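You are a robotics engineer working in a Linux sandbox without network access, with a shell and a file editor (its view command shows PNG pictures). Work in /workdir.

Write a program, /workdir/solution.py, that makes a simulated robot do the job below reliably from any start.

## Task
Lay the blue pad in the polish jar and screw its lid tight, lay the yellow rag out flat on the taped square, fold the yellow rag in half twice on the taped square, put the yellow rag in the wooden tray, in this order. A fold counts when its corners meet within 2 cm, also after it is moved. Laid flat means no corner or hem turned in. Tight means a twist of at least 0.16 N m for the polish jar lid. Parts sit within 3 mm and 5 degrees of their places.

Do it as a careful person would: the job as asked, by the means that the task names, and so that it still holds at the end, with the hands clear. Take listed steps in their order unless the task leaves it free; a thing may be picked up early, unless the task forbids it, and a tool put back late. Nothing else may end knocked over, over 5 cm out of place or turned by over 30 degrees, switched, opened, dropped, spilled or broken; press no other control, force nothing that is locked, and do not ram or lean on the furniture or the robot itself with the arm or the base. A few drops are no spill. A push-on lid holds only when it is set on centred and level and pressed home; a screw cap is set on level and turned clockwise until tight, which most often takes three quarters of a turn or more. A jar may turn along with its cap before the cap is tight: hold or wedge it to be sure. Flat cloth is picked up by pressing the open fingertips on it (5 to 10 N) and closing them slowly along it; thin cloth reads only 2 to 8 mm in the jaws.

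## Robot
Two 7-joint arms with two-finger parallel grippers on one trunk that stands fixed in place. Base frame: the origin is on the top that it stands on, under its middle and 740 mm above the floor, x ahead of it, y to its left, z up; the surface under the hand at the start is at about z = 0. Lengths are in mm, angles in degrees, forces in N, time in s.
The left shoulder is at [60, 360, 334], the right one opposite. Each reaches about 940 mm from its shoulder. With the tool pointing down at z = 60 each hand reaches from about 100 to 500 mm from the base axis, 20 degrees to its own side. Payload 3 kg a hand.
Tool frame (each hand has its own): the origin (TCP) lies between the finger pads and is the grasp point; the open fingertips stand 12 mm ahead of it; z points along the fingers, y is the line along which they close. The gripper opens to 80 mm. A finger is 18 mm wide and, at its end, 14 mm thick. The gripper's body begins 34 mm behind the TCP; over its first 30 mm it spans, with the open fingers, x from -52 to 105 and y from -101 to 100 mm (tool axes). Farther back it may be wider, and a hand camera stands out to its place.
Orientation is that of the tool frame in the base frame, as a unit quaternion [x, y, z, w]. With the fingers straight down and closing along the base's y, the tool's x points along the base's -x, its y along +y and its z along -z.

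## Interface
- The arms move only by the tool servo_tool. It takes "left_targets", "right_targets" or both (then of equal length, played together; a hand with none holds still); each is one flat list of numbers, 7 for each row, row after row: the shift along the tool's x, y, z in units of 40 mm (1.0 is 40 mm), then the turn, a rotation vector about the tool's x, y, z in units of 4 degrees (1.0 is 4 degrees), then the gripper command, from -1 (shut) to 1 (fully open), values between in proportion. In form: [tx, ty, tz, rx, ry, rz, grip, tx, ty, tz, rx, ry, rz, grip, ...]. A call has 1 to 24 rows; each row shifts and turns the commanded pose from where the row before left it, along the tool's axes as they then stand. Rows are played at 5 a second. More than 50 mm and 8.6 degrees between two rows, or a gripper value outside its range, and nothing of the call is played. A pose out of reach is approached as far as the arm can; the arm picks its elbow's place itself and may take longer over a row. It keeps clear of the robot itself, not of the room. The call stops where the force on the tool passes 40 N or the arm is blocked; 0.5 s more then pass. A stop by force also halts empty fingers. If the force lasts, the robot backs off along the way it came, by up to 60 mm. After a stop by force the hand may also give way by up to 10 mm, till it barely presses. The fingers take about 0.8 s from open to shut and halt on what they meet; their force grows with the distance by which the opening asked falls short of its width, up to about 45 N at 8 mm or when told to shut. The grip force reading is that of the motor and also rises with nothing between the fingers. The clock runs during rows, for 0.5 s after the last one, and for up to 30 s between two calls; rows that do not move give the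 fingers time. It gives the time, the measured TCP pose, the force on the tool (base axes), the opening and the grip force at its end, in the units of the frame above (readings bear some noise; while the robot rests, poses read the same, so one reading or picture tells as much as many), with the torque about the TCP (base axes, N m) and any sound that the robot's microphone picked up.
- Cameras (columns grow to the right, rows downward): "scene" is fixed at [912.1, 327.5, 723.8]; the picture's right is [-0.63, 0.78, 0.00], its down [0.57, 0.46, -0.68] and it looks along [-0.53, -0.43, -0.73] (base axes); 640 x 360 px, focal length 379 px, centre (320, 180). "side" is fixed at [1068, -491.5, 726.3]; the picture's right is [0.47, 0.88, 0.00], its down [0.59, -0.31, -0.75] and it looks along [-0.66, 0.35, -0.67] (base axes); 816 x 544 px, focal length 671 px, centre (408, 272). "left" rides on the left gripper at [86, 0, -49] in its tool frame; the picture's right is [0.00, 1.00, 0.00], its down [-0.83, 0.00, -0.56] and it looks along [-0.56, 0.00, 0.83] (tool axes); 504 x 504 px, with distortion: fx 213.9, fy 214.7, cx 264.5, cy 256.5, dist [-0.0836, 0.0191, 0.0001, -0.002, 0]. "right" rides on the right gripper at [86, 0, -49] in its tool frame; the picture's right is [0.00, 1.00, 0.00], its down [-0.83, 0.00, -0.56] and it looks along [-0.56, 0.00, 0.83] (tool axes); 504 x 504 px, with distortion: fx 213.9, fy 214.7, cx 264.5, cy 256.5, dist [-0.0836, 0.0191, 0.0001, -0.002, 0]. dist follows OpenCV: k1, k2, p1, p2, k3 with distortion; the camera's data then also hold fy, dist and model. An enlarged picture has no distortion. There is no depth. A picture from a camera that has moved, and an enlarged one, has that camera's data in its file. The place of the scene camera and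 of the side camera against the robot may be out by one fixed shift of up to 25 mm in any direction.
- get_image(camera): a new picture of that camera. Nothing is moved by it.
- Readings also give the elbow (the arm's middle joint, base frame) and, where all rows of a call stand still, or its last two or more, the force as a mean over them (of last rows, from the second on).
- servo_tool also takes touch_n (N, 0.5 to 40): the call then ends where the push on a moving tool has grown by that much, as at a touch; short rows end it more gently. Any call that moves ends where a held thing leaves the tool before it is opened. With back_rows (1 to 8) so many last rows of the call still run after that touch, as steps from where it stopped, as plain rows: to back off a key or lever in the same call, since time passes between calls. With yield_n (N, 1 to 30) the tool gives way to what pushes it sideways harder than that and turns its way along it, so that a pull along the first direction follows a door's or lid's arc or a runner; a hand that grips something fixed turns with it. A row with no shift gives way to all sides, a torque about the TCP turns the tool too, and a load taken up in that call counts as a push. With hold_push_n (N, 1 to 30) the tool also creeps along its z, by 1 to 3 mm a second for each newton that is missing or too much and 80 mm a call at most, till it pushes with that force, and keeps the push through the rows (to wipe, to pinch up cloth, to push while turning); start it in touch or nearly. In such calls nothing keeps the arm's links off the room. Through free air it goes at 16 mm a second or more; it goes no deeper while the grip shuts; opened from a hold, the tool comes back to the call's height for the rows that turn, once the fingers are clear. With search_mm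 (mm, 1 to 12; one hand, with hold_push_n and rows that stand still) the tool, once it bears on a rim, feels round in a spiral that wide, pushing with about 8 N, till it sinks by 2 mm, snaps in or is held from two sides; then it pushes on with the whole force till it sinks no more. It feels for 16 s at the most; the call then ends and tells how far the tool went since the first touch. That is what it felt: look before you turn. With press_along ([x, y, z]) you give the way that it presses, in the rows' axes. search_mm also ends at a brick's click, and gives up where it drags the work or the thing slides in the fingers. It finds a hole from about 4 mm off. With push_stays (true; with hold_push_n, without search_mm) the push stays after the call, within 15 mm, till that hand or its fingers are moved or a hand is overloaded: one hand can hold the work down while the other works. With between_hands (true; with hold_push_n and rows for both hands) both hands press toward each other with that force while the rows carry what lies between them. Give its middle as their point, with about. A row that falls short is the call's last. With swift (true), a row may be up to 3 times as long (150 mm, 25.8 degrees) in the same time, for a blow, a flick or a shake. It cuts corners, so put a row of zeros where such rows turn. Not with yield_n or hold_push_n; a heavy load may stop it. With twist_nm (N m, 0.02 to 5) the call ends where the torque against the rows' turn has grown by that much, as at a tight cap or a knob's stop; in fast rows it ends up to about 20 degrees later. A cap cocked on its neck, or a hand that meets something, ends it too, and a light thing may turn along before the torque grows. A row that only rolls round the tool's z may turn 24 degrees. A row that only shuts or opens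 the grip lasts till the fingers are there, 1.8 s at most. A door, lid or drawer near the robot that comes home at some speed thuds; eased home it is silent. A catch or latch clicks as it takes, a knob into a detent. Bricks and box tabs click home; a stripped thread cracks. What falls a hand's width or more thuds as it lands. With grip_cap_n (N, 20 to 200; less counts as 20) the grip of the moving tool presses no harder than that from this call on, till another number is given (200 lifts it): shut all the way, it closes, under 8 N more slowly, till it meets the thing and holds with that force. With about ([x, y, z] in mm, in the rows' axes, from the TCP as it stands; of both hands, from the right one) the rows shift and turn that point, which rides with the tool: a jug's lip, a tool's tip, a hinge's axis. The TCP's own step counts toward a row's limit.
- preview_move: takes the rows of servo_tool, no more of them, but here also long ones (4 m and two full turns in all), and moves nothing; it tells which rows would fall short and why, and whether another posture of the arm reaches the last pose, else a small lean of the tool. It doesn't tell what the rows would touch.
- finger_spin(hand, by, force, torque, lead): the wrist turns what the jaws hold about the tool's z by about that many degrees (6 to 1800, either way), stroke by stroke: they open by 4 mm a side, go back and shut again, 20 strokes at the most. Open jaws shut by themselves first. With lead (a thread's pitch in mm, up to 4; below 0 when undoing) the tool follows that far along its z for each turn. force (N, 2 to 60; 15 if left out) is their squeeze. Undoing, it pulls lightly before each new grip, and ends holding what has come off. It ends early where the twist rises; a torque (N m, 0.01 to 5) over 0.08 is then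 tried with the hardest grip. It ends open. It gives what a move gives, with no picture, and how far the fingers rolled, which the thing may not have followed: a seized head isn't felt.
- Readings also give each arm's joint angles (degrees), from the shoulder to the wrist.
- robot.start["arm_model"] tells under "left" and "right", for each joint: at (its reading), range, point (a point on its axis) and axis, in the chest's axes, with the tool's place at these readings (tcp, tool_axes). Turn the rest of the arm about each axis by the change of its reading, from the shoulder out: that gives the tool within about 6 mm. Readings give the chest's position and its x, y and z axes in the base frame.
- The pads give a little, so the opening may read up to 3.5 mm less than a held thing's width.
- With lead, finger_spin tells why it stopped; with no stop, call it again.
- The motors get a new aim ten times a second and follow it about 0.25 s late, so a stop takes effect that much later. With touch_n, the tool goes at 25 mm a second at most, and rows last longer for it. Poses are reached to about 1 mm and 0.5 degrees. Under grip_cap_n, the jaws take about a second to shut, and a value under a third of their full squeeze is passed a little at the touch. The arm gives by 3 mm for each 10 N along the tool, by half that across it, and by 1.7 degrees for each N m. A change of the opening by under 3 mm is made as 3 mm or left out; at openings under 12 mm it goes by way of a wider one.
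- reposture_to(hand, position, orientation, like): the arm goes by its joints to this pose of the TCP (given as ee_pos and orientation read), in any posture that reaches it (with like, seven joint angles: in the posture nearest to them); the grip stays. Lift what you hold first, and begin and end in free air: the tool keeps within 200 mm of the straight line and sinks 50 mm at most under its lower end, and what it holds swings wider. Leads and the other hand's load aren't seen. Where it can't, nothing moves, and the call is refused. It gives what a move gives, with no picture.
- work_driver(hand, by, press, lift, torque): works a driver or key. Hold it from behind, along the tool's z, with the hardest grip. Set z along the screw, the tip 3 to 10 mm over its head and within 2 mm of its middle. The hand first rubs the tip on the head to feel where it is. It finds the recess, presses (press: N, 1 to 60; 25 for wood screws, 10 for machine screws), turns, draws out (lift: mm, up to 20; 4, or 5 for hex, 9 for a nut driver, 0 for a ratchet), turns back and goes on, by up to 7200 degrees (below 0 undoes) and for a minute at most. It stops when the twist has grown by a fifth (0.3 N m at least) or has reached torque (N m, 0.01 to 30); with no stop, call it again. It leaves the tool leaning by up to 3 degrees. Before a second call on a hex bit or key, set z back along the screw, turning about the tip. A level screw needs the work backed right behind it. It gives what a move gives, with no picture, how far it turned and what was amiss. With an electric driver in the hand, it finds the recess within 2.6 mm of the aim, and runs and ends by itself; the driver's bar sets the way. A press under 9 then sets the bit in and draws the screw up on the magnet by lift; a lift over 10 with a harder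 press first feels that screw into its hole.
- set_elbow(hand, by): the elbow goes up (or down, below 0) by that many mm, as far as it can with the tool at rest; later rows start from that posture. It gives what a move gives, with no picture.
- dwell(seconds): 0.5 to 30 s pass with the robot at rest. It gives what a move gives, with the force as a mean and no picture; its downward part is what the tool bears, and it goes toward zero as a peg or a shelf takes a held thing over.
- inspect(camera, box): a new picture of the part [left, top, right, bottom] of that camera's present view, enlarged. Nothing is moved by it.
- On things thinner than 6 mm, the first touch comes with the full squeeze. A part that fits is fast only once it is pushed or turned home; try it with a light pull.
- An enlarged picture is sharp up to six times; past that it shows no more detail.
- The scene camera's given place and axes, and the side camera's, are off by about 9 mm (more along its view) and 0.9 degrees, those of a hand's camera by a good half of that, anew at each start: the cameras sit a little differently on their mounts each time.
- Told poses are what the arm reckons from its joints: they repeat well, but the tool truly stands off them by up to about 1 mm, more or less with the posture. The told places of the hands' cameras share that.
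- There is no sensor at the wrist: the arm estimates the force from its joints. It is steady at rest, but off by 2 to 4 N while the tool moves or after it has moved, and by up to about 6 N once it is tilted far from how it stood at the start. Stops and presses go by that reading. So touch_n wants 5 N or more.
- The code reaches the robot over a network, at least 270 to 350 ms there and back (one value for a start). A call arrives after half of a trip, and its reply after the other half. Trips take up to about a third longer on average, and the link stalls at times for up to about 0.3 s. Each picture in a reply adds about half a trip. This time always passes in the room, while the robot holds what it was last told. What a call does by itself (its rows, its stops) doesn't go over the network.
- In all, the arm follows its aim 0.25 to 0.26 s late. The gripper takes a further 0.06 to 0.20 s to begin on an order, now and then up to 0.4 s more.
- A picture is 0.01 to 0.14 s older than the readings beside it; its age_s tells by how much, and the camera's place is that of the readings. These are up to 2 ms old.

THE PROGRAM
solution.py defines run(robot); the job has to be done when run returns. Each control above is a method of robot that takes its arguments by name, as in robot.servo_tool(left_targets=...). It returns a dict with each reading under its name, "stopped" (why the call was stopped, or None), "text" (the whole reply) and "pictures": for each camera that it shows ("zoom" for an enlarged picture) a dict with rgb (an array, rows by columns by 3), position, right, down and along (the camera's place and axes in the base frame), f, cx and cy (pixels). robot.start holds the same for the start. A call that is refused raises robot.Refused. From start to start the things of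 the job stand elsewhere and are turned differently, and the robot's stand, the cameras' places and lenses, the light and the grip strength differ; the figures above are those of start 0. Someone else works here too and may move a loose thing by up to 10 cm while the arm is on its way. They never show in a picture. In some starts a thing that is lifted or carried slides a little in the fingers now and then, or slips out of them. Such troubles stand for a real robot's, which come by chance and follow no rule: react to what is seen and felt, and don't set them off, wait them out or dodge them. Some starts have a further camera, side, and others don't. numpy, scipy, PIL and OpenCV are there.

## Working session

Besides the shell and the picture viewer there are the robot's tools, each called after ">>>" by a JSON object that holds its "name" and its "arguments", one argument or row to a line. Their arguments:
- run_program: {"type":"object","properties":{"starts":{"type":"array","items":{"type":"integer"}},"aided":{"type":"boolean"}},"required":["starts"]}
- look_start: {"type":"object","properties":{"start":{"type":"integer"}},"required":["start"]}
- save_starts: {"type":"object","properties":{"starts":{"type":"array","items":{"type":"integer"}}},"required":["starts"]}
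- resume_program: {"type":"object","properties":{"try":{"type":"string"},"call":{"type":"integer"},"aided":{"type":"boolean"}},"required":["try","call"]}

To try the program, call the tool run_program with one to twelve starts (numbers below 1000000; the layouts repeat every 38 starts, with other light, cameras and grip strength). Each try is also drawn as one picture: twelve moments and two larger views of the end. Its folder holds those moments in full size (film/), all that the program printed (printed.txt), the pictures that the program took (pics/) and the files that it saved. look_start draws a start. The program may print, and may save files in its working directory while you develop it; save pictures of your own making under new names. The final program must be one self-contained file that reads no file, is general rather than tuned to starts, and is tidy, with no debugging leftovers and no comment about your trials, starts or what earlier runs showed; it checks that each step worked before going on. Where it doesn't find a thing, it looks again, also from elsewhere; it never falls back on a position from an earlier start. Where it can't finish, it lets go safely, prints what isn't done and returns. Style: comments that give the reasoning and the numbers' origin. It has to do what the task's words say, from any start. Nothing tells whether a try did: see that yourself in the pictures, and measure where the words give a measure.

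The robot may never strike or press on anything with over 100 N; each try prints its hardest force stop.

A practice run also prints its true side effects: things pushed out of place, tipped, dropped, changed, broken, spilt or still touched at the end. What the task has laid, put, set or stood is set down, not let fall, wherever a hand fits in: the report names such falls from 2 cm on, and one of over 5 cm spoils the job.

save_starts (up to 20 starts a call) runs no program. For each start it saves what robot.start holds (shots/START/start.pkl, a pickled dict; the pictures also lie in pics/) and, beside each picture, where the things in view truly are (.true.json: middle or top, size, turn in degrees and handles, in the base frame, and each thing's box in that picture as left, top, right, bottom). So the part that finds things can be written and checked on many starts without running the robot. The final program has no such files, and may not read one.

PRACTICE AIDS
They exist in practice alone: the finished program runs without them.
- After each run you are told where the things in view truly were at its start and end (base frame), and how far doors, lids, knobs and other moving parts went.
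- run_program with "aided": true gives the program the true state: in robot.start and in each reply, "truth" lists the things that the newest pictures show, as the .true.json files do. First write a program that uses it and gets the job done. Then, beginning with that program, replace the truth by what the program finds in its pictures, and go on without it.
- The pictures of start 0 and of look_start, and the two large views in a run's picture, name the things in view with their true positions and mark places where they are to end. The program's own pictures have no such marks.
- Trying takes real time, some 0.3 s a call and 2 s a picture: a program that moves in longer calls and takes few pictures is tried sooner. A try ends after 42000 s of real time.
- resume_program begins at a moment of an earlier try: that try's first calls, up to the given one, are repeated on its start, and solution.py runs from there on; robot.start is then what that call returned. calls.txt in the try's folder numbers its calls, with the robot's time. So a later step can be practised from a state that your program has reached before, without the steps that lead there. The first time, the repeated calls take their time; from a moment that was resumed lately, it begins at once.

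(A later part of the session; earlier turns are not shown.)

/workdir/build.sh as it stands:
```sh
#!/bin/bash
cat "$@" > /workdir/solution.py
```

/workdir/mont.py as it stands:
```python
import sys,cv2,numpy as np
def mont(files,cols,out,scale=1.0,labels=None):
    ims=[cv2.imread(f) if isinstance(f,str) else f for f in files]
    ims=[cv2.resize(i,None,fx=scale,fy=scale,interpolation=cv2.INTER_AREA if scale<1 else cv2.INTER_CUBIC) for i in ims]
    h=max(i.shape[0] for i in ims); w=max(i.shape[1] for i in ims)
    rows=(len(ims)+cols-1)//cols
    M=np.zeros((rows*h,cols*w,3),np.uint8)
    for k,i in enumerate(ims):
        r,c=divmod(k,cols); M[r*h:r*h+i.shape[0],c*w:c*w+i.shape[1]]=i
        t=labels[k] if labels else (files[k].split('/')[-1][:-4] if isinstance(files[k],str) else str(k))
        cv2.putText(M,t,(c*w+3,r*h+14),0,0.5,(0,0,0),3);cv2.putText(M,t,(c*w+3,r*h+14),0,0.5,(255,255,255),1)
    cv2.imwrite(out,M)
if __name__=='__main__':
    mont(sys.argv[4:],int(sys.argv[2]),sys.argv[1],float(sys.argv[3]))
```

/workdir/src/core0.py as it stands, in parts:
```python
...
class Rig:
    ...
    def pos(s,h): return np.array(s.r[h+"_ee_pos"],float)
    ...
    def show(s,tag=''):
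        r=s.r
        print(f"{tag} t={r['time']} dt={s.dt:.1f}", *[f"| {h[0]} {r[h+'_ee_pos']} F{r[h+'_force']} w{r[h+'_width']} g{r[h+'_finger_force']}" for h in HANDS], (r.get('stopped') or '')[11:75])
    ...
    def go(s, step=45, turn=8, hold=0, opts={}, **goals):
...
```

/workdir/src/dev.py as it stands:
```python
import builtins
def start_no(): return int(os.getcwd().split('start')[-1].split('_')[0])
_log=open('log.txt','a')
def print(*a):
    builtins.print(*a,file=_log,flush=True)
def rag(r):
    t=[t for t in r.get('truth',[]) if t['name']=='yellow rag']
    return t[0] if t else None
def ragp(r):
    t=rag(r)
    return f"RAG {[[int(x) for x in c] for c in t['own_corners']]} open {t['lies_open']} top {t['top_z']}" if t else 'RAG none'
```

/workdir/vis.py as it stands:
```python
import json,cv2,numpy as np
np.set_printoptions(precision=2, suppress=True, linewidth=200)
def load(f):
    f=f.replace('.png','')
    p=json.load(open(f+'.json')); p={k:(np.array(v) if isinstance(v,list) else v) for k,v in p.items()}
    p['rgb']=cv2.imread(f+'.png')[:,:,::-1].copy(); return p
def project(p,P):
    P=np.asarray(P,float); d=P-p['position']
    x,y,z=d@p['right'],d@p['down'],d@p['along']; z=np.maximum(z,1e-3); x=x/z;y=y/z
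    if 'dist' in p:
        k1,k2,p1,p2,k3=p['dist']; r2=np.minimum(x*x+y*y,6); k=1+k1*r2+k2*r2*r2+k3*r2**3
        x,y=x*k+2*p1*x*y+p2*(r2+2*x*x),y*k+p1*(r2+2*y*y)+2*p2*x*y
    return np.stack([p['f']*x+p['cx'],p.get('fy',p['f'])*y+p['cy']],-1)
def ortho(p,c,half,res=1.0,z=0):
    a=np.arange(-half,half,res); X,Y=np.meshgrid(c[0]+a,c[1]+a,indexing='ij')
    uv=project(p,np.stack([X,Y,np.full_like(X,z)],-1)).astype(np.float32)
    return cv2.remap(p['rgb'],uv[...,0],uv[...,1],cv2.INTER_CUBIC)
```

View /tmp/a.png

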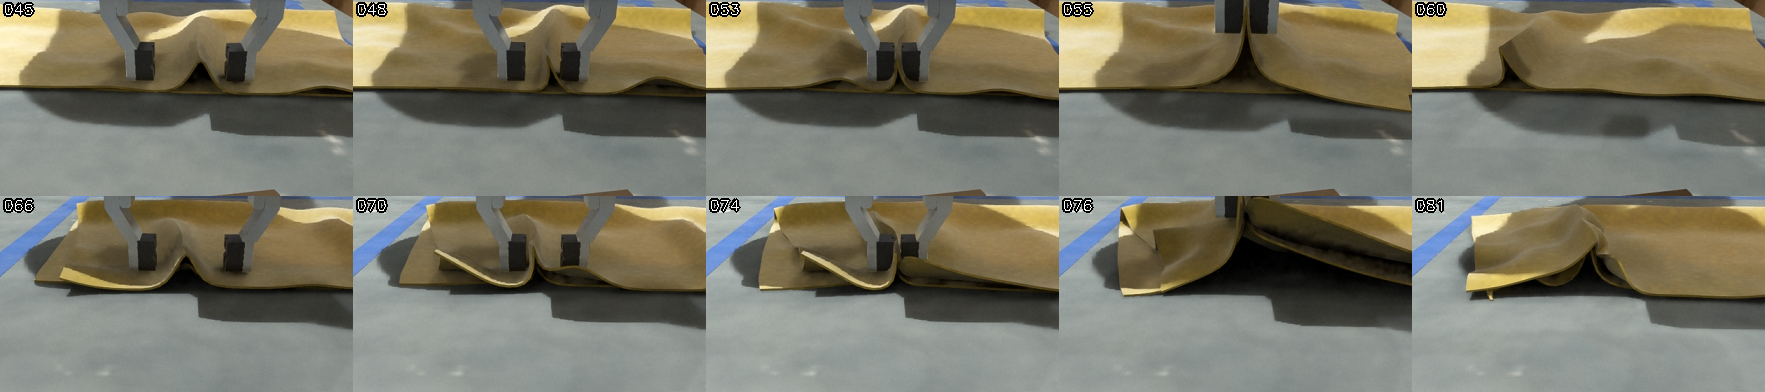

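```bash
cd /workdir; sed -n 9,13p runs/013_start1/log.txt; tail -22 runs/013_start1/calls.txt | head -12; cat runs/013_start1/printed.txt | head; grep -h "again\|row 1" runs/00[457]*/log.txt | cut -c1-230 | head -12
```

```text
down t=111.3 dt=16.3 | l [400.6, -197.9, 14.7] F[-1.6, 4.0, 11.7] w60.0 g0.0 | r [399.7, -345.2, 85.4] F[-0.9, 0.7, 0.1] w80.0 g0.0 
50 t=112.6 dt=11.8 | l [401.2, -198.7, 14.8] F[0.2, 2.0, 11.3] w50.8 g1.6 | r [399.7, -345.3, 85.4] F[-0.8, 0.7, 0.2] w80.0 g0.1 
40 t=114.5 dt=16.9 | l [400.9, -198.8, 15.5] F[0.4, 0.3, 1.6] w39.2 g0.0 | r [399.7, -345.3, 85.3] F[-0.8, 0.7, 0.2] w80.0 g0.0 row 1 (left hand): the held thing left the tool; the commanded p
30 t=116.3 dt=13.9 | l [400.8, -198.8, 15.2] F[0.7, -0.1, 2.3] w29.6 g0.9 | r [399.7, -345.2, 85.3] F[-0.8, 0.8, 0.2] w80.0 g0.0 
20 t=117.9 dt=17.3 | l [400.9, -198.8, 15.2] F[0.7, 0.1, 2.5] w20.0 g1.3 | r [399.7, -345.2, 85.3] F[-0.8, 0.8, 0.1] w80.0 g0.1 
39 101.4 s inspect
40 103.0 s servo_tool
41 104.5 s servo_tool
42 105.9 s servo_tool
43 106.2 s inspect
44 108.7 s servo_tool
45 111.3 s servo_tool
46 112.6 s servo_tool
47 114.5 s servo_tool
48 114.9 s inspect
49 116.3 s servo_tool
50 117.9 s servo_tool
up t=38.7 dt=74.5 | l [468.2, -21.6, 325.2] F[0.3, -1.8, -0.8] w2.0 g7.3 | r [459.5, -260.2, 320.4] F[-0.1, -0.4, -0.2] w2.8 g9.2 row 14 (left hand): the arm was blocked; the commanded pose is n
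again t=10.9 dt=32.2 | l [479.9, 99.7, 249.9] F[-0.4, -1.1, -0.9] w79.9 g0.0 | r [352.0, -207.7, 14.1] F[0.1, -0.2, 4.1] w2.5 g25.4 
again t=10.4 dt=13.0 | l [480.1, 100.5, 249.7] F[0.0, -1.3, -3.3] w79.9 g0.0 | r [352.7, -208.3, 14.1] F[-0.1, 0.3, 3.7] w0.0 g0.1 
again t=9.7 dt=31.1 | l [480.0, 99.7, 250.1] F[0.0, 0.6, -1.5] w80.0 g0.1 | r [351.7, -207.7, 14.6] F[-1.5, 0.4, -3.1] w1.6 g29.9 
again t=9.6 dt=16.1 | l [479.9, 100.1, 250.1] F[1.5, 0.5, 1.9] w80.1 g0.1 | r [352.8, -207.9, 14.2] F[-1.1, -0.4, 4.8] w0.0 g25.7 
pinch t=11.2 dt=43.5 | l [484.8, -48.1, 14.9] F[0.3, 0.1, 0.7] w11.8 g0.0 | r [351.9, -209.1, 14.3] F[0.1, 0.6, 2.4] w12.4 g0.1 row 12 (left hand): the held thing left the tool; the commanded 
again t=17.0 dt=47.3 | l [484.8, -48.2, 15.1] F[0.4, -0.4, 0.3] w3.4 g9.0 | r [351.9, -209.0, 14.5] F[0.2, 0.6, 2.3] w2.5 g44.0 
```

```bash
cd /workdir; cat > src/e7a.py <<'E'
def run(robot):
    g=Rig(robot); s=start_no()
    near,far=('left','right') if s in (2,6) else ('right','left')
    xn=405 if s in (2,9) else 330
    def both(y,z,sep,dy=0,**k):
        g.go(**{near:([xn,y+(dy if near=='left' else -dy),z],0,30),far:([xn+sep,y+(dy if far=='left' else -dy),z],180,30)},**k); g.show(f'{y} {z} {sep}')
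    g.go(right=([480,-350,250],0 if near=='right' else 180),left=([480,150,250],0 if near=='left' else 180))
    both(-140,200,200,120); both(-140,200,200,step=15); both(-140,100,200); both(-140,100,150,step=5)
    for y,z in ((-140,200),(-60,200),(20,180),(-100,100),(-180,90),(-230,90)): both(y,z,150,step=15)
    both(-140,100,150); both(-140,100,120,step=4)
    g.go(right=([480,-350,250],),left=([480,150,250],))
    g.go(right=([600,-290,250],90),left=([600,10,250],-90))
    for x,z in ((700,200),(735,200),(735,140),(750,140),(750,290),(770,290)):
        g.go(right=([x,-290,z],90),left=([x,10,z],-90)); g.show(f'{x} {z}')
E
./build.sh src/core0.py src/dev.py src/e7a.py
```

```text
(no output)
```

>>> {"name": "run_program", "arguments": {
  "starts": [2,6,9]
}}

```text
start 2: the program ran to its end; ended at 40 s after 21 calls; force stops 0; side effects: none; picture: runs/014_start2/film.png
truly, at the start (base frame, mm): polish jar middle [461.0, 175.0, 38.0], turned 174.0 degrees; blue polish pad middle [541.0, 166.0, 20.0], turned 174.0 degrees; polish jar lid middle [622.0, 178.0, 19.0], turned -51.0 degrees; yellow rag middle [472.0, -135.0, 19.0], its own corners [[579.0, -167.0, 1.0], [546.0, -86.0, 1.0], [496.0, -42.0, 24.0], [334.0, -226.0, 2.0]], 29% lying open; taped square top [480.0, -140.0, 0.0], turned 90.0 degrees; wooden tray top [473.0, -491.0, 6.0], turned 90.0 degrees; polish board middle [541.0, 166.0, 6.0], turned 174.0 degrees; wooden tray middle [473.0, -491.0, 20.0], turned 90.0 degrees
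truly, at the end (base frame, mm): polish jar middle [461.0, 175.0, 38.0], turned 174.0 degrees; blue polish pad middle [541.0, 166.0, 20.0], turned 174.0 degrees; polish jar lid middle [622.0, 178.0, 19.0], turned -51.0 degrees; yellow rag middle [472.0, -135.0, 19.0], its own corners [[579.0, -167.0, 1.0], [546.0, -86.0, 1.0], [496.0, -42.0, 24.0], [334.0, -226.0, 2.0]], 29% lying open; taped square top [480.0, -140.0, 0.0], turned 90.0 degrees; wooden tray top [473.0, -491.0, 6.0], turned 90.0 degrees; polish board middle [541.0, 166.0, 6.0], turned 174.0 degrees

start 6: the program ran to its end; ended at 47 s after 21 calls; force stops 0; side effects: none; picture: runs/014_start6/film.png
truly, at the start (base frame, mm): polish jar middle [465.0, 148.0, 38.0], turned -163.0 degrees; blue polish pad middle [541.0, 171.0, 20.0], turned -163.0 degrees; polish jar lid middle [646.0, 196.0, 19.0], turned 62.0 degrees; yellow rag middle [472.0, -135.0, 19.0], its own corners [[579.0, -167.0, 1.0], [546.0, -86.0, 1.0], [496.0, -42.0, 24.0], [334.0, -226.0, 2.0]], 29% lying open; taped square top [480.0, -140.0, 0.0], turned 90.0 degrees; wooden tray top [526.0, -499.0, 6.0], turned 98.0 degrees; polish board middle [541.0, 171.0, 6.0], turned -163.0 degrees; wooden tray middle [526.0, -499.0, 20.0], turned 98.0 degrees
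truly, at the end (base frame, mm): polish jar middle [465.0, 148.0, 38.0], turned -163.0 degrees; blue polish pad middle [541.0, 171.0, 20.0], turned -163.0 degrees; polish jar lid middle [646.0, 196.0, 19.0], turned 62.0 degrees; yellow rag middle [472.0, -135.0, 19.0], its own corners [[579.0, -167.0, 1.0], [546.0, -86.0, 1.0], [496.0, -42.0, 24.0], [334.0, -226.0, 2.0]], 29% lying open; taped square top [480.0, -140.0, 0.0], turned 90.0 degrees; wooden tray top [526.0, -499.0, 6.0], turned 98.0 degrees; polish board middle [541.0, 171.0, 6.0], turned -163.0 degrees; wooden tray middle [526.0, -499.0, 20.0], turned 98.0 degrees

start 9: the program ran to its end; ended at 45 s after 21 calls; force stops 0; side effects: none; picture: runs/014_start9/film.png
truly, at the start (base frame, mm): polish jar middle [483.0, 136.0, 38.0], turned 166.0 degrees; blue polish pad middle [561.0, 116.0, 20.0], turned 166.0 degrees; polish jar lid middle [617.0, 62.0, 19.0], turned -118.0 degrees; yellow rag middle [472.0, -185.0, 19.0], its own corners [[579.0, -217.0, 1.0], [546.0, -136.0, 1.0], [496.0, -92.0, 24.0], [334.0, -276.0, 2.0]], 29% lying open; taped square top [480.0, -190.0, 0.0], turned 90.0 degrees; wooden tray top [489.0, -533.0, 6.0], turned 89.0 degrees; polish board middle [561.0, 116.0, 6.0], turned 166.0 degrees; wooden tray middle [489.0, -533.0, 20.0], turned 89.0 degrees
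truly, at the end (base frame, mm): polish jar middle [483.0, 136.0, 38.0], turned 166.0 degrees; blue polish pad middle [561.0, 116.0, 20.0], turned 166.0 degrees; polish jar lid middle [617.0, 62.0, 19.0], turned -118.0 degrees; yellow rag middle [472.0, -185.0, 19.0], its own corners [[579.0, -217.0, 1.0], [546.0, -136.0, 1.0], [496.0, -92.0, 24.0], [334.0, -276.0, 2.0]], 29% lying open; taped square top [480.0, -190.0, 0.0], turned 90.0 degrees; wooden tray top [489.0, -533.0, 6.0], turned 89.0 degrees; polish board middle [561.0, 116.0, 6.0], turned 166.0 degrees
```

```bash
cd /workdir; for s in 2 6 9; do echo == $s; cat runs/014_start$s/log.txt | sed 's/F\[[^]]*\] w[0-9.]* g[0-9.]*//g; s/t=.*dt=[0-9.]*//; s/\.[0-9]\b//g' | cut -c1-130; done
```

```text
== 2
-140 200 200  | l [404, -20, 199]  | r [605, -260, 199]  
SHORT ['left n: row 5 (row 5: the arm would meet the other arm; short by 7 mm and 0 degrees)']
-140 200 200  | l [404, -80, 199]  | r [605, -194, 200]  
SHORT ['left n: row 3 (row 3: the arm would meet the other arm; short by 27 mm and 0 degrees)']
-140 100 200  | l [404, -126, 123]  | r [604, -139, 100]  
-140 100 150  | l [404, -128, 118]  | r [594, -139, 100]  row 4 (left hand): the arm was blocked (arm near the other arm);
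SHORT ['rightan: row 2 (row 2: the arm would meet the other arm; short by 13 mm and 0 degrees)']
-140 200 150  | l [404, -131, 139]  | r [589, -140, 113]  
SHORT ['rightan: row 1 (row 1: the arm would meet the other arm; short by 14 mm and 0 degrees)']
-60 200 150  | l [404, -123, 145]  | r [589, -140, 113]  
SHORT ['rightan: row 2 (row 2: the arm would meet the other arm; short by 10 mm and 0 degrees)']
20 180 150  | l [404, -99, 151]  | r [585, -122, 120]  
SHORT ['rightan: row 2 (row 2: the arm would meet the other arm; short by 11 mm and 0 degrees)']
-100 100 150  | l [405, -99, 125]  | r [578, -117, 115]  
SHORT ['left n: row 1 (row 1: the arm would meet the other arm; short by 15 mm and 0 degrees)']
-180 90 150  | l [405, -99, 125]  | r [574, -127, 111]  
SHORT ['left n: row 1 (row 1: the arm would meet the other arm; short by 10 mm and 0 degrees)']
-230 90 150  | l [405, -104, 124]  | r [572, -139, 109]  
SHORT ['left n: row 1 (row 1: the arm would meet the other arm; short by 23 mm and 0 degrees)', 'rightan: row 1 (row 1: the arm wo
-140 100 150  | l [405, -104, 124]  | r [572, -139, 109]  row 1 (left hand): the arm was blocked (arm near the other arm);
-140 100 120  | l [404, -109, 119]  | r [564, -139, 108]  row 4 (left hand): the arm was blocked (arm near the other arm);
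700 200  | l [700, 10, 199]  | r [700, -290, 200]  
735 200  | l [734, 9, 199]  | r [734, -289, 199]  
735 140  | l [734, 10, 140]  | r [735, -290, 140]  
750 140  | l [750, 10, 140]  | r [749, -290, 139]  
750 290  | l [749, 9, 289]  | r [749, -290, 290]  
770 290  | l [768, 10, 290]  | r [770, -289, 289]  
== 6
-140 200 200  | l [330, -20, 199]  | r [530, -260, 199]  
SHORT ['left n: row 7 (row 7: the arm would meet the other arm; short by 7 mm and 0 degrees)']
-140 200 200  | l [329, -106, 200]  | r [529, -166, 200]  
SHORT ['left n: row 1 (row 1: the arm would meet the other arm; short by 32 mm and 0 degrees)']
-140 100 200  | l [330, -107, 197]  | r [529, -158, 166]  
-140 100 150  | l [330, -131, 121]  | r [490, -143, 114]  row 18 (left hand): the arm was blocked (arm near the other arm)
SHORT ['left n: row 1 (row 1: the arm would meet the other arm; short by 7 mm and 0 degrees)']
-140 200 150  | l [330, -132, 126]  | r [488, -143, 128]  
-60 200 150  | l [330, -59, 199]  | r [480, -59, 199]  
20 180 150  | l [329, 19, 180]  | r [480, 19, 179]  
SHORT ['left n: row 8 (row 8: the arm would meet the other arm; short by 8 mm and 0 degrees)']
-100 100 150  | l [329, -69, 119]  | r [480, -75, 116]  
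SHORT ['left n: row 3 (row 3: the arm would meet the other arm; short by 9 mm and 0 degrees)']
-180 90 150  | l [329, -100, 111]  | r [479, -114, 106]  
SHORT ['left n: row 2 (row 2: the arm would meet the other arm; short by 8 mm and 0 degrees)']
-230 90 150  | l [329, -120, 107]  | r [480, -140, 103]  
SHORT ['left n: row 1 (row 1: the arm would meet the other arm; short by 16 mm and 0 degrees)']
-140 100 150  | l [329, -125, 105]  | r [479, -139, 99]  
-140 100 120  | l [329, -126, 105]  | r [478, -139, 99]  row 2 (left hand): the arm was blocked (arm near the other arm);
700 200  | l [700, 10, 200]  | r [699, -290, 199]  
735 200  | l [735, 10, 200]  | r [735, -289, 200]  
735 140  | l [735, 10, 140]  | r [734, -290, 140]  
750 140  | l [749, 10, 139]  | r [750, -289, 139]  
750 290  | l [750, 10, 289]  | r [749, -289, 290]  
770 290  | l [768, 11, 288]  | r [769, -290, 289]  
== 9
-140 200 200  | l [605, -19, 198]  | r [405, -260, 200]  
-140 200 200  | l [604, -140, 200]  | r [404, -140, 200]  
-140 100 200  | l [605, -140, 101]  | r [404, -139, 100]  
SHORT ['left n: row 6 (row 6: the arm would meet the other arm; short by 5 mm and 0 degrees)']
-140 100 150  | l [582, -140, 100]  | r [404, -140, 100]  
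SHORT ['left n: row 1 (row 1: the arm would meet the other arm; short by 14 mm and 0 degrees)']
-140 200 150  | l [582, -140, 101]  | r [405, -139, 114]  
SHORT ['rightan: row 2 (row 2: the arm would meet the other arm; short by 9 mm and 0 degrees)']
-60 200 150  | l [576, -122, 123]  | r [404, -128, 126]  
SHORT ['rightan: row 4 (row 4: the arm would meet the other arm; short by 10 mm and 0 degrees)']
20 180 150  | l [568, -70, 143]  | r [404, -82, 142]  
SHORT ['left n: row 2 (row 2: the arm would meet the other arm; short by 10 mm and 0 degrees)']
-100 100 150  | l [564, -79, 130]  | r [405, -91, 121]  
SHORT ['left n: row 1 (row 1: the arm would meet the other arm; short by 8 mm and 0 degrees)']
-180 90 150  | l [563, -84, 128]  | r [404, -102, 117]  
SHORT ['left n: row 4 (row 4: the arm would meet the other arm; short by 9 mm and 0 degrees)']
-230 90 150  | l [561, -128, 116]  | r [405, -149, 107]  
-140 100 150  | l [561, -128, 116]  | r [405, -149, 107]  row 1 (left hand): the arm was blocked (arm near the other arm);
-140 100 120  | l [547, -133, 109]  | r [405, -145, 103]  row 7 (left hand): the arm was blocked (arm near the other arm);
700 200  | l [700, 10, 200]  | r [699, -289, 200]  
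735 200  | l [734, 9, 200]  | r [734, -290, 200]  
735 140  | l [735, 9, 139]  | r [735, -290, 139]  
750 140  | l [749, 10, 140]  | r [750, -289, 140]  
750 290  | l [749, 10, 290]  | r [750, -290, 290]  
770 290  | l [768, 10, 288]  | r [770, -289, 289]  
```

```bash
cd /workdir; cat runs/013_start1/pics/045_zoom.json; echo; cat runs/011_start1/pics/046_right.json; echo; cat runs/011_start1/pics/050_zoom.json; echo; python3 - <<'E'
import pickle,numpy as np
s=pickle.load(open('shots/3/start.pkl','rb'))
print(s.keys()); print({k:(v if k!='rgb' else v.shape) for k,v in s['pictures']['left'].items()})
E
```

```text
{"position": [561.2, -442.8, 93.3], "right": [-1.0, -0.003, -0.0002], "down": [-0.0018, 0.5121, 0.8589], "along": [-0.0024, 0.8589, -0.5121], "f": 574.7, "cx": 249.3, "cy": 156.7, "age_s": 0.039}
{"position": [486.5, -433.2, 84.4], "right": [-1.0, 0.001, -0.0043], "down": [-0.0035, 0.433, 0.9013], "along": [0.0027, 0.9013, -0.433], "f": 213.9, "cx": 264.5, "cy": 256.5, "fy": 214.7, "dist": [-0.0836, 0.0191, 0.0001, -0.002, 0], "model": "radial", "age_s": 0.031}
{"position": [486.6, -433.1, 84.4], "right": [-1.0, 0.001, -0.0044], "down": [-0.0035, 0.433, 0.9013], "along": [0.0028, 0.9013, -0.433], "f": 514.7, "cx": 249.3, "cy": 320.3, "age_s": 0.018}
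dict_keys(['stopped', 'text', 'time', 'left_ee_pos', 'left_orientation', 'left_force', 'left_moment', 'left_width', 'left_finger_force', 'left_joint angles', 'left_elbow', 'right_ee_pos', 'right_orientation', 'right_force', 'right_moment', 'right_width', 'right_finger_force', 'right_joint angles', 'right_elbow', 'chest position', 'chest axes', 'pictures', 'arm_model'])
{'position': array([491.4, 147.8, 377.8]), 'right': array([1.1e-03, 1.0e+00, 9.0e-04]), 'down': array([ 0.8261, -0.0014,  0.5635]), 'along': array([ 5.635e-01,  2.000e-04, -8.261e-01]), 'f': 213.9, 'cx': 264.5, 'cy': 256.5, 'fy': 214.7, 'dist': array([-0.0836,  0.0191,  0.0001, -0.002 ,  0.    ]), 'model': 'radial', 'age_s': 0.036, 'rgb': (504, 504, 3)}
```

```bash
cd /workdir; cat > src/view.py <<'E'
class View:
    """One picture with its camera. `mount` (3 angles in degrees, 3 shifts in mm, in
    the camera's axes) corrects the told pose for the way the camera really sits."""

    def __init__(self, picture, mount=None):
        self.rgb = np.asarray(picture["rgb"], np.float32)
        self.told_axes = np.column_stack([picture[k] for k in ("right", "down", "along")])
        self.told_pos = np.array(picture["position"], float)
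        self.focal = np.array([picture["f"], picture.get("fy", picture["f"])], float)
        self.centre = np.array([picture["cx"], picture["cy"]], float)
        self.dist = np.array(picture.get("dist", np.zeros(5)), float)
        self.remount(np.zeros(6) if mount is None else mount)

    def remount(self, mount):
        self.axes = self.told_axes @ Rot.from_rotvec(mount[:3], degrees=True).as_matrix()
        self.pos = self.told_pos + self.told_axes @ mount[3:]

    def project(self, points):
        local = (np.asarray(points, float) - self.pos) @ self.axes
        depth = np.maximum(local[..., 2], 1e-3)
        x, y = local[..., 0] / depth, local[..., 1] / depth
        k1, k2, p1, p2, k3 = self.dist
        r2 = np.minimum(x * x + y * y, 6.0)  # the lens model holds only inside the picture
        k = 1 + k1 * r2 + k2 * r2 ** 2 + k3 * r2 ** 3
        bent = np.stack([x * k + 2 * p1 * x * y + p2 * (r2 + 2 * x * x),
                         y * k + p1 * (r2 + 2 * y * y) + 2 * p2 * x * y], -1)
        return np.clip(bent * self.focal + self.centre, -1e4, 1e4)

    def flat_pixels(self, pixels):
        """Pixels as directions [x, y, 1] in the camera's axes."""
        bent = ((np.asarray(pixels, float) - self.centre) / self.focal).reshape(-1, 1, 2)
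        flat = cv2.undistortPointsIter(bent, np.eye(3), self.dist, None, None,
                                       (cv2.TERM_CRITERIA_COUNT, 30, 0)).reshape(-1, 2)
        return np.column_stack([flat, np.ones(len(flat))])

    def on_plane(self, flat, z=0.0):
        rays = flat @ self.axes.T
        return self.pos + rays * ((z - self.pos[2]) / rays[:, 2:])

    def sample(self, points, image=None):
        """Colours at points of the room (rows x columns x 3); 0 outside the picture."""
        pixels = self.project(points).astype(np.float32)
        return cv2.remap(self.rgb if image is None else image, pixels[..., 0], pixels[..., 1],
                         cv2.INTER_LINEAR)

    def plan(self, grid, z=0.0, image=None):
        """The picture as seen from straight above, on a Grid at height z."""
        return self.sample(grid.points(z), image)


class Grid:
    """A raster on the table: rows run along x, columns along y."""

    def __init__(self, centre, half, step=1.0):
        self.step = step
        self.origin = np.asarray(centre, float)[:2] - half
        self.shape = tuple(np.broadcast_to(np.round(2 * np.asarray(half) / step), 2).astype(int))

    def points(self, z=0.0):
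        cells = np.stack(np.indices(self.shape), -1)
        return np.concatenate([self.place(cells), np.full(self.shape + (1,), z)], -1)

    def place(self, cells):
        return self.origin + np.asarray(cells, float) * self.step

    def cell(self, xy):
        return (np.asarray(xy, float)[..., :2] - self.origin) / self.step
E
cat > devlib.py <<'E'
import glob,json,cv2,pickle,numpy as np,sys,time
from scipy.spatial.transform import Rotation as Rot
from scipy.optimize import least_squares
from scipy import ndimage
from vis import load
from mont import mont
np.set_printoptions(precision=2, suppress=True, linewidth=200)
def use(*names):
    import inspect
    G=inspect.stack()[1].frame.f_globals
    for n in names: exec(compile(open(f'/workdir/src/{n}.py').read(),n,'exec'),G)
def truth(s):
    T={}
    for c in ('scene','side','left','right'):
        for t in json.load(open(f'/workdir/shots/{s%38}/pics/000_{c}.true.json'))['things']:
            if 'centre' in t or t['name']=='taped square': T[t['name']]=t
    return T
E
python3 - <<'E'
from devlib import *
use('view')
for s in range(0,38,2):
  out=[]
  for cam in ('left','right'):
    v=View(load(f'shots/{s}/pics/000_{cam}.png')); T=truth(s); c=np.array(T['taped square']['top'])
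    g=Grid(c,260,2); P=v.plan(g); ok=P.sum(-1)>0
    med=np.median(P[ok],0); Q=P/med; S=Q.sum(-1)+0.1
    b=(Q[...,2]-Q[...,0])/S
    out.append(f'{med.astype(int)} {np.percentile(b[ok],[2,20,50,80,93,98])}')
  print(s,*out)
E
```

```text
0 [165 152 133] [-0.32 -0.11  0.01  0.02  0.17  0.23] [160 157 145] [-0.3  -0.11  0.    0.01  0.19  0.23]
2 [156 154 137] [-0.31 -0.08  0.01  0.02  0.19  0.24] [148 149 140] [-0.29 -0.04  0.01  0.01  0.2   0.24]
4 [157 152 137] [-0.3  -0.03  0.01  0.01  0.19  0.23] [174 179 165] [-0.28 -0.04  0.01  0.02  0.19  0.24]
6 [156 159 146] [-0.3  -0.09  0.01  0.01  0.18  0.23] [141 138 127] [-0.31 -0.14  0.    0.01  0.17  0.23]
8 [142 140 129] [-0.31 -0.07  0.01  0.02  0.19  0.24] [166 164 149] [-0.28 -0.05  0.01  0.02  0.21  0.24]
10 [163 160 147] [-0.3  -0.04  0.01  0.02  0.19  0.23] [136 135 121] [-0.29 -0.14  0.01  0.02  0.18  0.24]
12 [167 169 156] [-0.3  -0.03  0.    0.01  0.19  0.23] [179 176 161] [-0.28 -0.06  0.01  0.01  0.17  0.22]
14 [150 158 159] [-0.3  -0.03  0.    0.01  0.19  0.23] [153 160 161] [-0.29 -0.16  0.01  0.01  0.18  0.23]
16 [148 154 154] [-0.31 -0.03 -0.    0.01  0.2   0.23] [158 160 152] [-0.28 -0.03  0.    0.01  0.19  0.23]
18 [152 159 151] [-0.31 -0.04  0.    0.01  0.19  0.23] [159 163 155] [-0.3  -0.13  0.    0.01  0.17  0.23]
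20 [149 156 154] [-0.3  -0.04  0.    0.01  0.18  0.23] [156 163 157] [-0.28 -0.03  0.01  0.01  0.2   0.24]
22 [149 148 138] [-0.32 -0.05 -0.    0.01  0.19  0.23] [148 141 129] [-0.35 -0.15  0.    0.01  0.19  0.24]
24 [174 169 156] [-0.3  -0.03 -0.    0.01  0.18  0.23] [164 165 154] [-0.33 -0.15  0.    0.01  0.17  0.23]
26 [131 134 122] [-0.32 -0.05  0.    0.01  0.21  0.25] [152 152 137] [-0.3  -0.12  0.01  0.02  0.19  0.24]
28 [163 163 149] [-0.3  -0.05  0.01  0.01  0.19  0.23] [154 157 147] [-0.32 -0.08  0.    0.01  0.19  0.23]
30 [180 174 152] [-0.3  -0.05  0.01  0.02  0.19  0.24] [167 161 141] [-0.29 -0.09  0.01  0.02  0.21  0.24]
32 [133 138 136] [-0.32 -0.04 -0.    0.    0.19  0.23] [129 133 127] [-0.3  -0.04  0.    0.01  0.21  0.24]
34 [146 145 135] [-0.13 -0.02 -0.01  0.    0.2   0.23] [145 140 121] [-0.28 -0.02  0.01  0.02  0.21  0.24]
36 [144 148 144] [-0.08 -0.01 -0.    0.01  0.2   0.23] [174 177 161] [-0.31 -0.15  0.    0.01  0.17  0.23]
```

```bash
cd /workdir; cat > src/tape.py <<'E'
def table_colour(view):
    """The mean colour of the grey top in this picture: the camera's white balance."""
    colours = view.plan(Grid((480, -100), (200, 350), 5)).reshape(-1, 3)
    grey = np.ptp(colours, axis=1) < 0.3 * colours.max(axis=1)
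    colour = np.median(colours[grey], axis=0) if grey.sum() > 50 else np.ones(3)
    return colour / colour.mean()


def blueness(colours):
    """Of white-balanced colours: the top reads 0, tape and pad 0.2, rag and wood -0.3."""
    return (colours[..., 2] - colours[..., 0]) / (colours.sum(-1) + 15)


class Square:
    """The taped square: four strips, each a line normal . p = offset on the top."""

    def __init__(self, angles, offsets):
        self.angles, self.offsets = np.array(angles, float), np.array(offsets, float)

    @property
    def normals(self):
        return heading(self.angles)

    @property
    def corners(self):
        n, d = self.normals, self.offsets
        return np.array([np.linalg.solve(n[[i - 1, i]], d[[i - 1, i]]) for i in range(4)])

    @property
    def centre(self):
        return self.corners.mean(axis=0)

    @property
    def yaw(self):
        return float(np.mean(self.angles - [0, 90, 180, 270]))

    def margin(self, points):
        """How far the outermost point lies inside the middle line of the tape."""
        return float((self.offsets - np.asarray(points)[:, :2] @ self.normals.T).min())


def find_square(views):
    """A first fit: the turn at which the blue on the top falls into two pairs of lines."""
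    grid = Grid((450, -150), (330, 450), 3)
    blue = sum((blueness(v.plan(grid)) > 0.1).astype(int) for v in views)
    points = grid.place(np.argwhere(blue >= 2))
    if len(points) < 500:
        return None
    best = (0, None)
    for yaw in np.arange(-45, 45, 1.0):
        score, lines = 0, []
        for normal in heading([yaw, yaw + 90]):
            counts = np.bincount((points @ normal + 1500).astype(int), minlength=3000)
            counts = ndimage.gaussian_filter1d(counts.astype(float), 6)
            first = counts.argmax()
            score += counts[first]
            counts[max(first - 150, 0):first + 150] = 0
            score += counts.max()
            lines.append(sorted([first - 1500, counts.argmax() - 1500]))
        if score > best[0]:
            (x0, x1), (y0, y1) = lines
            best = (score, Square(yaw + np.array([0, 90, 180, 270]), [x1, y1, -x0, -y0]))
    return best[1]


def tape_marks(view, square):
    """Where the middle of each strip shows in a picture: (directions, strip numbers)."""
    across = np.arange(-30, 30.1, 1.0)
    corners, marks, strips = square.corners, [], []
    for i, normal in enumerate(square.normals):
        along = np.linspace(corners[i], corners[(i + 1) % 4], 40)[4:-4]
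        points = along[:, None] + across[None, :, None] * normal
        colours = view.sample(np.dstack([points, np.zeros(points.shape[:2])]))
        for row, colour in zip(points, colours):
            blue = blueness(colour)
            on = np.flatnonzero(blue > blue.max() / 2)
            if blue.max() < 0.13 or not 13 <= len(on) <= 26 or np.ptp(on) >= len(on):
                continue
            a, b = on[0], on[-1]
            if a < 6 or b > len(across) - 7:
                continue
            # Bare top must show on both sides, or a finger or the rag shifts the middle.
            beside = colour[[a - 6, b + 6]]
            bright = beside.sum(-1)
            if np.abs(blueness(beside)).max() > 0.05 or bright.min() < 0.8 * bright.max():
                continue
            weight = np.clip(blue[a - 5:b + 6] / blue.max() - 0.2, 0, 0.6)
            marks.append([*(weight @ row[a - 5:b + 6] / weight.sum()), 0.0])
            strips.append(i)
    if not marks:
        return np.zeros((0, 3)), np.zeros(0, int)
    return view.flat_pixels(view.project(marks)), np.array(strips)


def calibrate(views, square):
    """Fits both hand cameras' mounts and the square, so that every picture shows the
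    tape in the same place. `views` maps a hand to its pictures."""
    mounts = np.zeros((2, 6))
    spread = np.array([0.5, 0.5, 0.5, 3.0, 3.0, 5.0])  # the mounts' stated error
    for _ in range(2):
        seen = [(k, v, *tape_marks(v, square)) for k, hand in enumerate(HANDS) for v in views[hand]]

        def misfit(x):
            lines, errors = Square(x[12:16], x[16:20]), []
            for k, view, flat, strips in seen:
                view.remount(x[6 * k:6 * k + 6])
                spots = view.on_plane(flat)
                off = (spots[:, :2] * lines.normals[strips]).sum(-1) - lines.offsets[strips]
                errors.append(off * 350 / np.linalg.norm(spots - view.pos, axis=1))
            return np.concatenate(errors + [(x[:12].reshape(2, 6) / spread).ravel() * 0.5])

        fit = least_squares(misfit, np.r_[mounts.ravel(), square.angles, square.offsets],
                            loss="soft_l1", f_scale=0.7)
        mounts, square = fit.x[:12].reshape(2, 6), Square(fit.x[12:16], fit.x[16:20])
        errors = misfit(fit.x)[:-12]
    return dict(zip(HANDS, mounts)), square, errors
E
cat > src/geo.py <<'E'
HANDS = ("left", "right")
UP = np.array([0.0, 0.0, 1.0])


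def heading(degrees):
    """Unit vectors on the table for these angles from the x axis."""
    radians = np.radians(degrees)
    return np.stack([np.cos(radians), np.sin(radians)], -1)


def bearing(vector):
    return float(np.degrees(np.arctan2(vector[1], vector[0])))


def wrap(degrees, middle=0.0):
    return (degrees - middle + 180) % 360 - 180 + middle


def length(vector):
    return float(np.linalg.norm(vector))


def unit(vector):
    return np.asarray(vector, float) / max(length(vector), 1e-9)


def at(xy, z):
    return np.array([xy[0], xy[1], z], float)


def turn(axis, degrees):
    return Rot.from_rotvec(unit(axis) * degrees, degrees=True).as_matrix()


def down(yaw, pitch=0.0):
    """The tool pointing down, with its camera on the side opposite to `yaw` and the jaws
    closing across it. A pitch above 0 tips the fingers toward the camera's side."""
    return turn(UP, yaw) @ turn((0, 1, 0), pitch) @ np.diag([-1.0, 1.0, -1.0])
E
cat > t_cal.py <<'E'
from devlib import *
use('geo','view','tape')
def cal(run,s,n=4):
    V={h:[View(load(f)) for f in sorted(glob.glob(f'runs/{run}_start{s}/pics/*_{h}.png'))[:n]] for h in HANDS}
    W={}
    for h in HANDS:
        W[h]=np.mean([table_colour(v) for v in V[h]],0)
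        for v in V[h]: v.rgb/=W[h].astype(np.float32)
    sq=find_square(V['left']+V['right'])
    m,sq,e=calibrate(V,sq)
    return m,sq,e,W
if __name__=='__main__':
  out={}
  for s in (2,6,9,10,14,17,0,1,13,16,26,32):
    t=time.time(); m,sq,e,W=cal('008',s); out[s]=(m,W)
    print(s,m['left'],m['right'],sq.centre,sq.angles-[0,90,180,270],sq.offsets[:2]+sq.offsets[2:],len(e),round(e.std(),2),round(time.time()-t,1))
  pickle.dump(out,open('/tmp/cal8.pkl','wb'))
E
python3 t_cal.py
```

```text
2 [ 0.09 -0.15 -0.56  0.49  0.17 -6.62] [-0.17  0.08 -0.39  4.16  3.85 -0.03] [ 480.8  -139.05] [0.19 0.2  0.25 0.17] [390.21 397.79] 765 0.33 0.4
6 [ 0.06  0.52  0.78  2.07 -0.91  6.24] [-0.33  0.27  0.26  3.65 -3.4   3.29] [ 480.54 -139.61] [ 0.05  0.02 -0.1  -0.07] [388.94 396.34] 721 0.29 0.4
9 [-0.55  0.1  -0.12 -0.99  5.24  6.72] [-0.04  0.01 -0.09 -0.49  3.51  1.68] [ 480.28 -190.13] [0.15 0.12 0.06 0.1 ] [389.99 397.94] 621 0.16 0.4
10 [ 0.17  0.22  0.25 -0.48 -0.45  4.22] [-0.02 -0.22 -0.21 -3.44 -1.96 -1.05] [ 480.38 -140.9 ] [ 0.13  0.04 -0.05  0.02] [389.83 397.96] 733 0.21 0.4
14 [-0.15 -0.17  0.39 -1.6  -1.88  6.01] [-0.25  0.16 -0.01 -3.57 -9.96 12.81] [ 479.16 -139.64] [-0.05  0.04  0.03  0.05] [390.47 398.35] 737 0.21 0.4
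17 [-0.1   0.28  0.11 -2.04 -0.58 -2.72] [ 0.22  0.4  -0.05  0.46  7.52  0.96] [ 480.42 -140.15] [0.17 0.1  0.03 0.11] [389.94 398.28] 730 0.24 0.4
0 [-0.23  0.17 -0.11 -0.54  2.57  2.57] [ 0.   -0.04 -0.18 -1.37 -3.82  4.47] [ 480.21 -140.77] [-0.1  -0.06 -0.15 -0.12] [390.39 397.92] 746 0.33 0.4
1 [-0.69  0.52  0.23 -2.81  2.19 16.06] [-0.   -0.12 -0.89  5.81 -1.84 24.74] [ 480.83 -140.64] [ 0.16  0.08 -0.02 -0.  ] [389.24 396.86] 752 0.22 0.4
13 [-0.37 -0.05  0.23 -1.06 -0.05  3.22] [ 0.   -0.38  0.3  -2.05  2.54 -2.46] [ 480.24 -140.36] [-0.02  0.03 -0.   -0.01] [390.96 398.49] 721 0.25 0.3
16 [-0.01 -0.25  0.33  3.14  0.62  4.81] [-0.19 -0.28 -0.27  6.08  1.49 -3.14] [ 478.79 -140.37] [-0.13 -0.09 -0.16 -0.08] [390.82 398.93] 786 0.28 0.4
26 [ 0.15 -0.39 -0.14 -0.16 -0.06 -2.94] [ 0.45  0.01  0.01  3.5   6.73 -1.51] [ 480.21 -140.08] [-0.09 -0.04 -0.06 -0.1 ] [390.71 398.04] 725 0.21 0.3
32 [ 0.2  -0.26 -0.17 -1.06  1.74 -8.58] [ 0.41 -0.07  0.01  0.41  3.68 -4.41] [ 478.91 -191.04] [-0.13 -0.11 -0.15 -0.12] [390.8  398.63] 683 0.27 0.3
```

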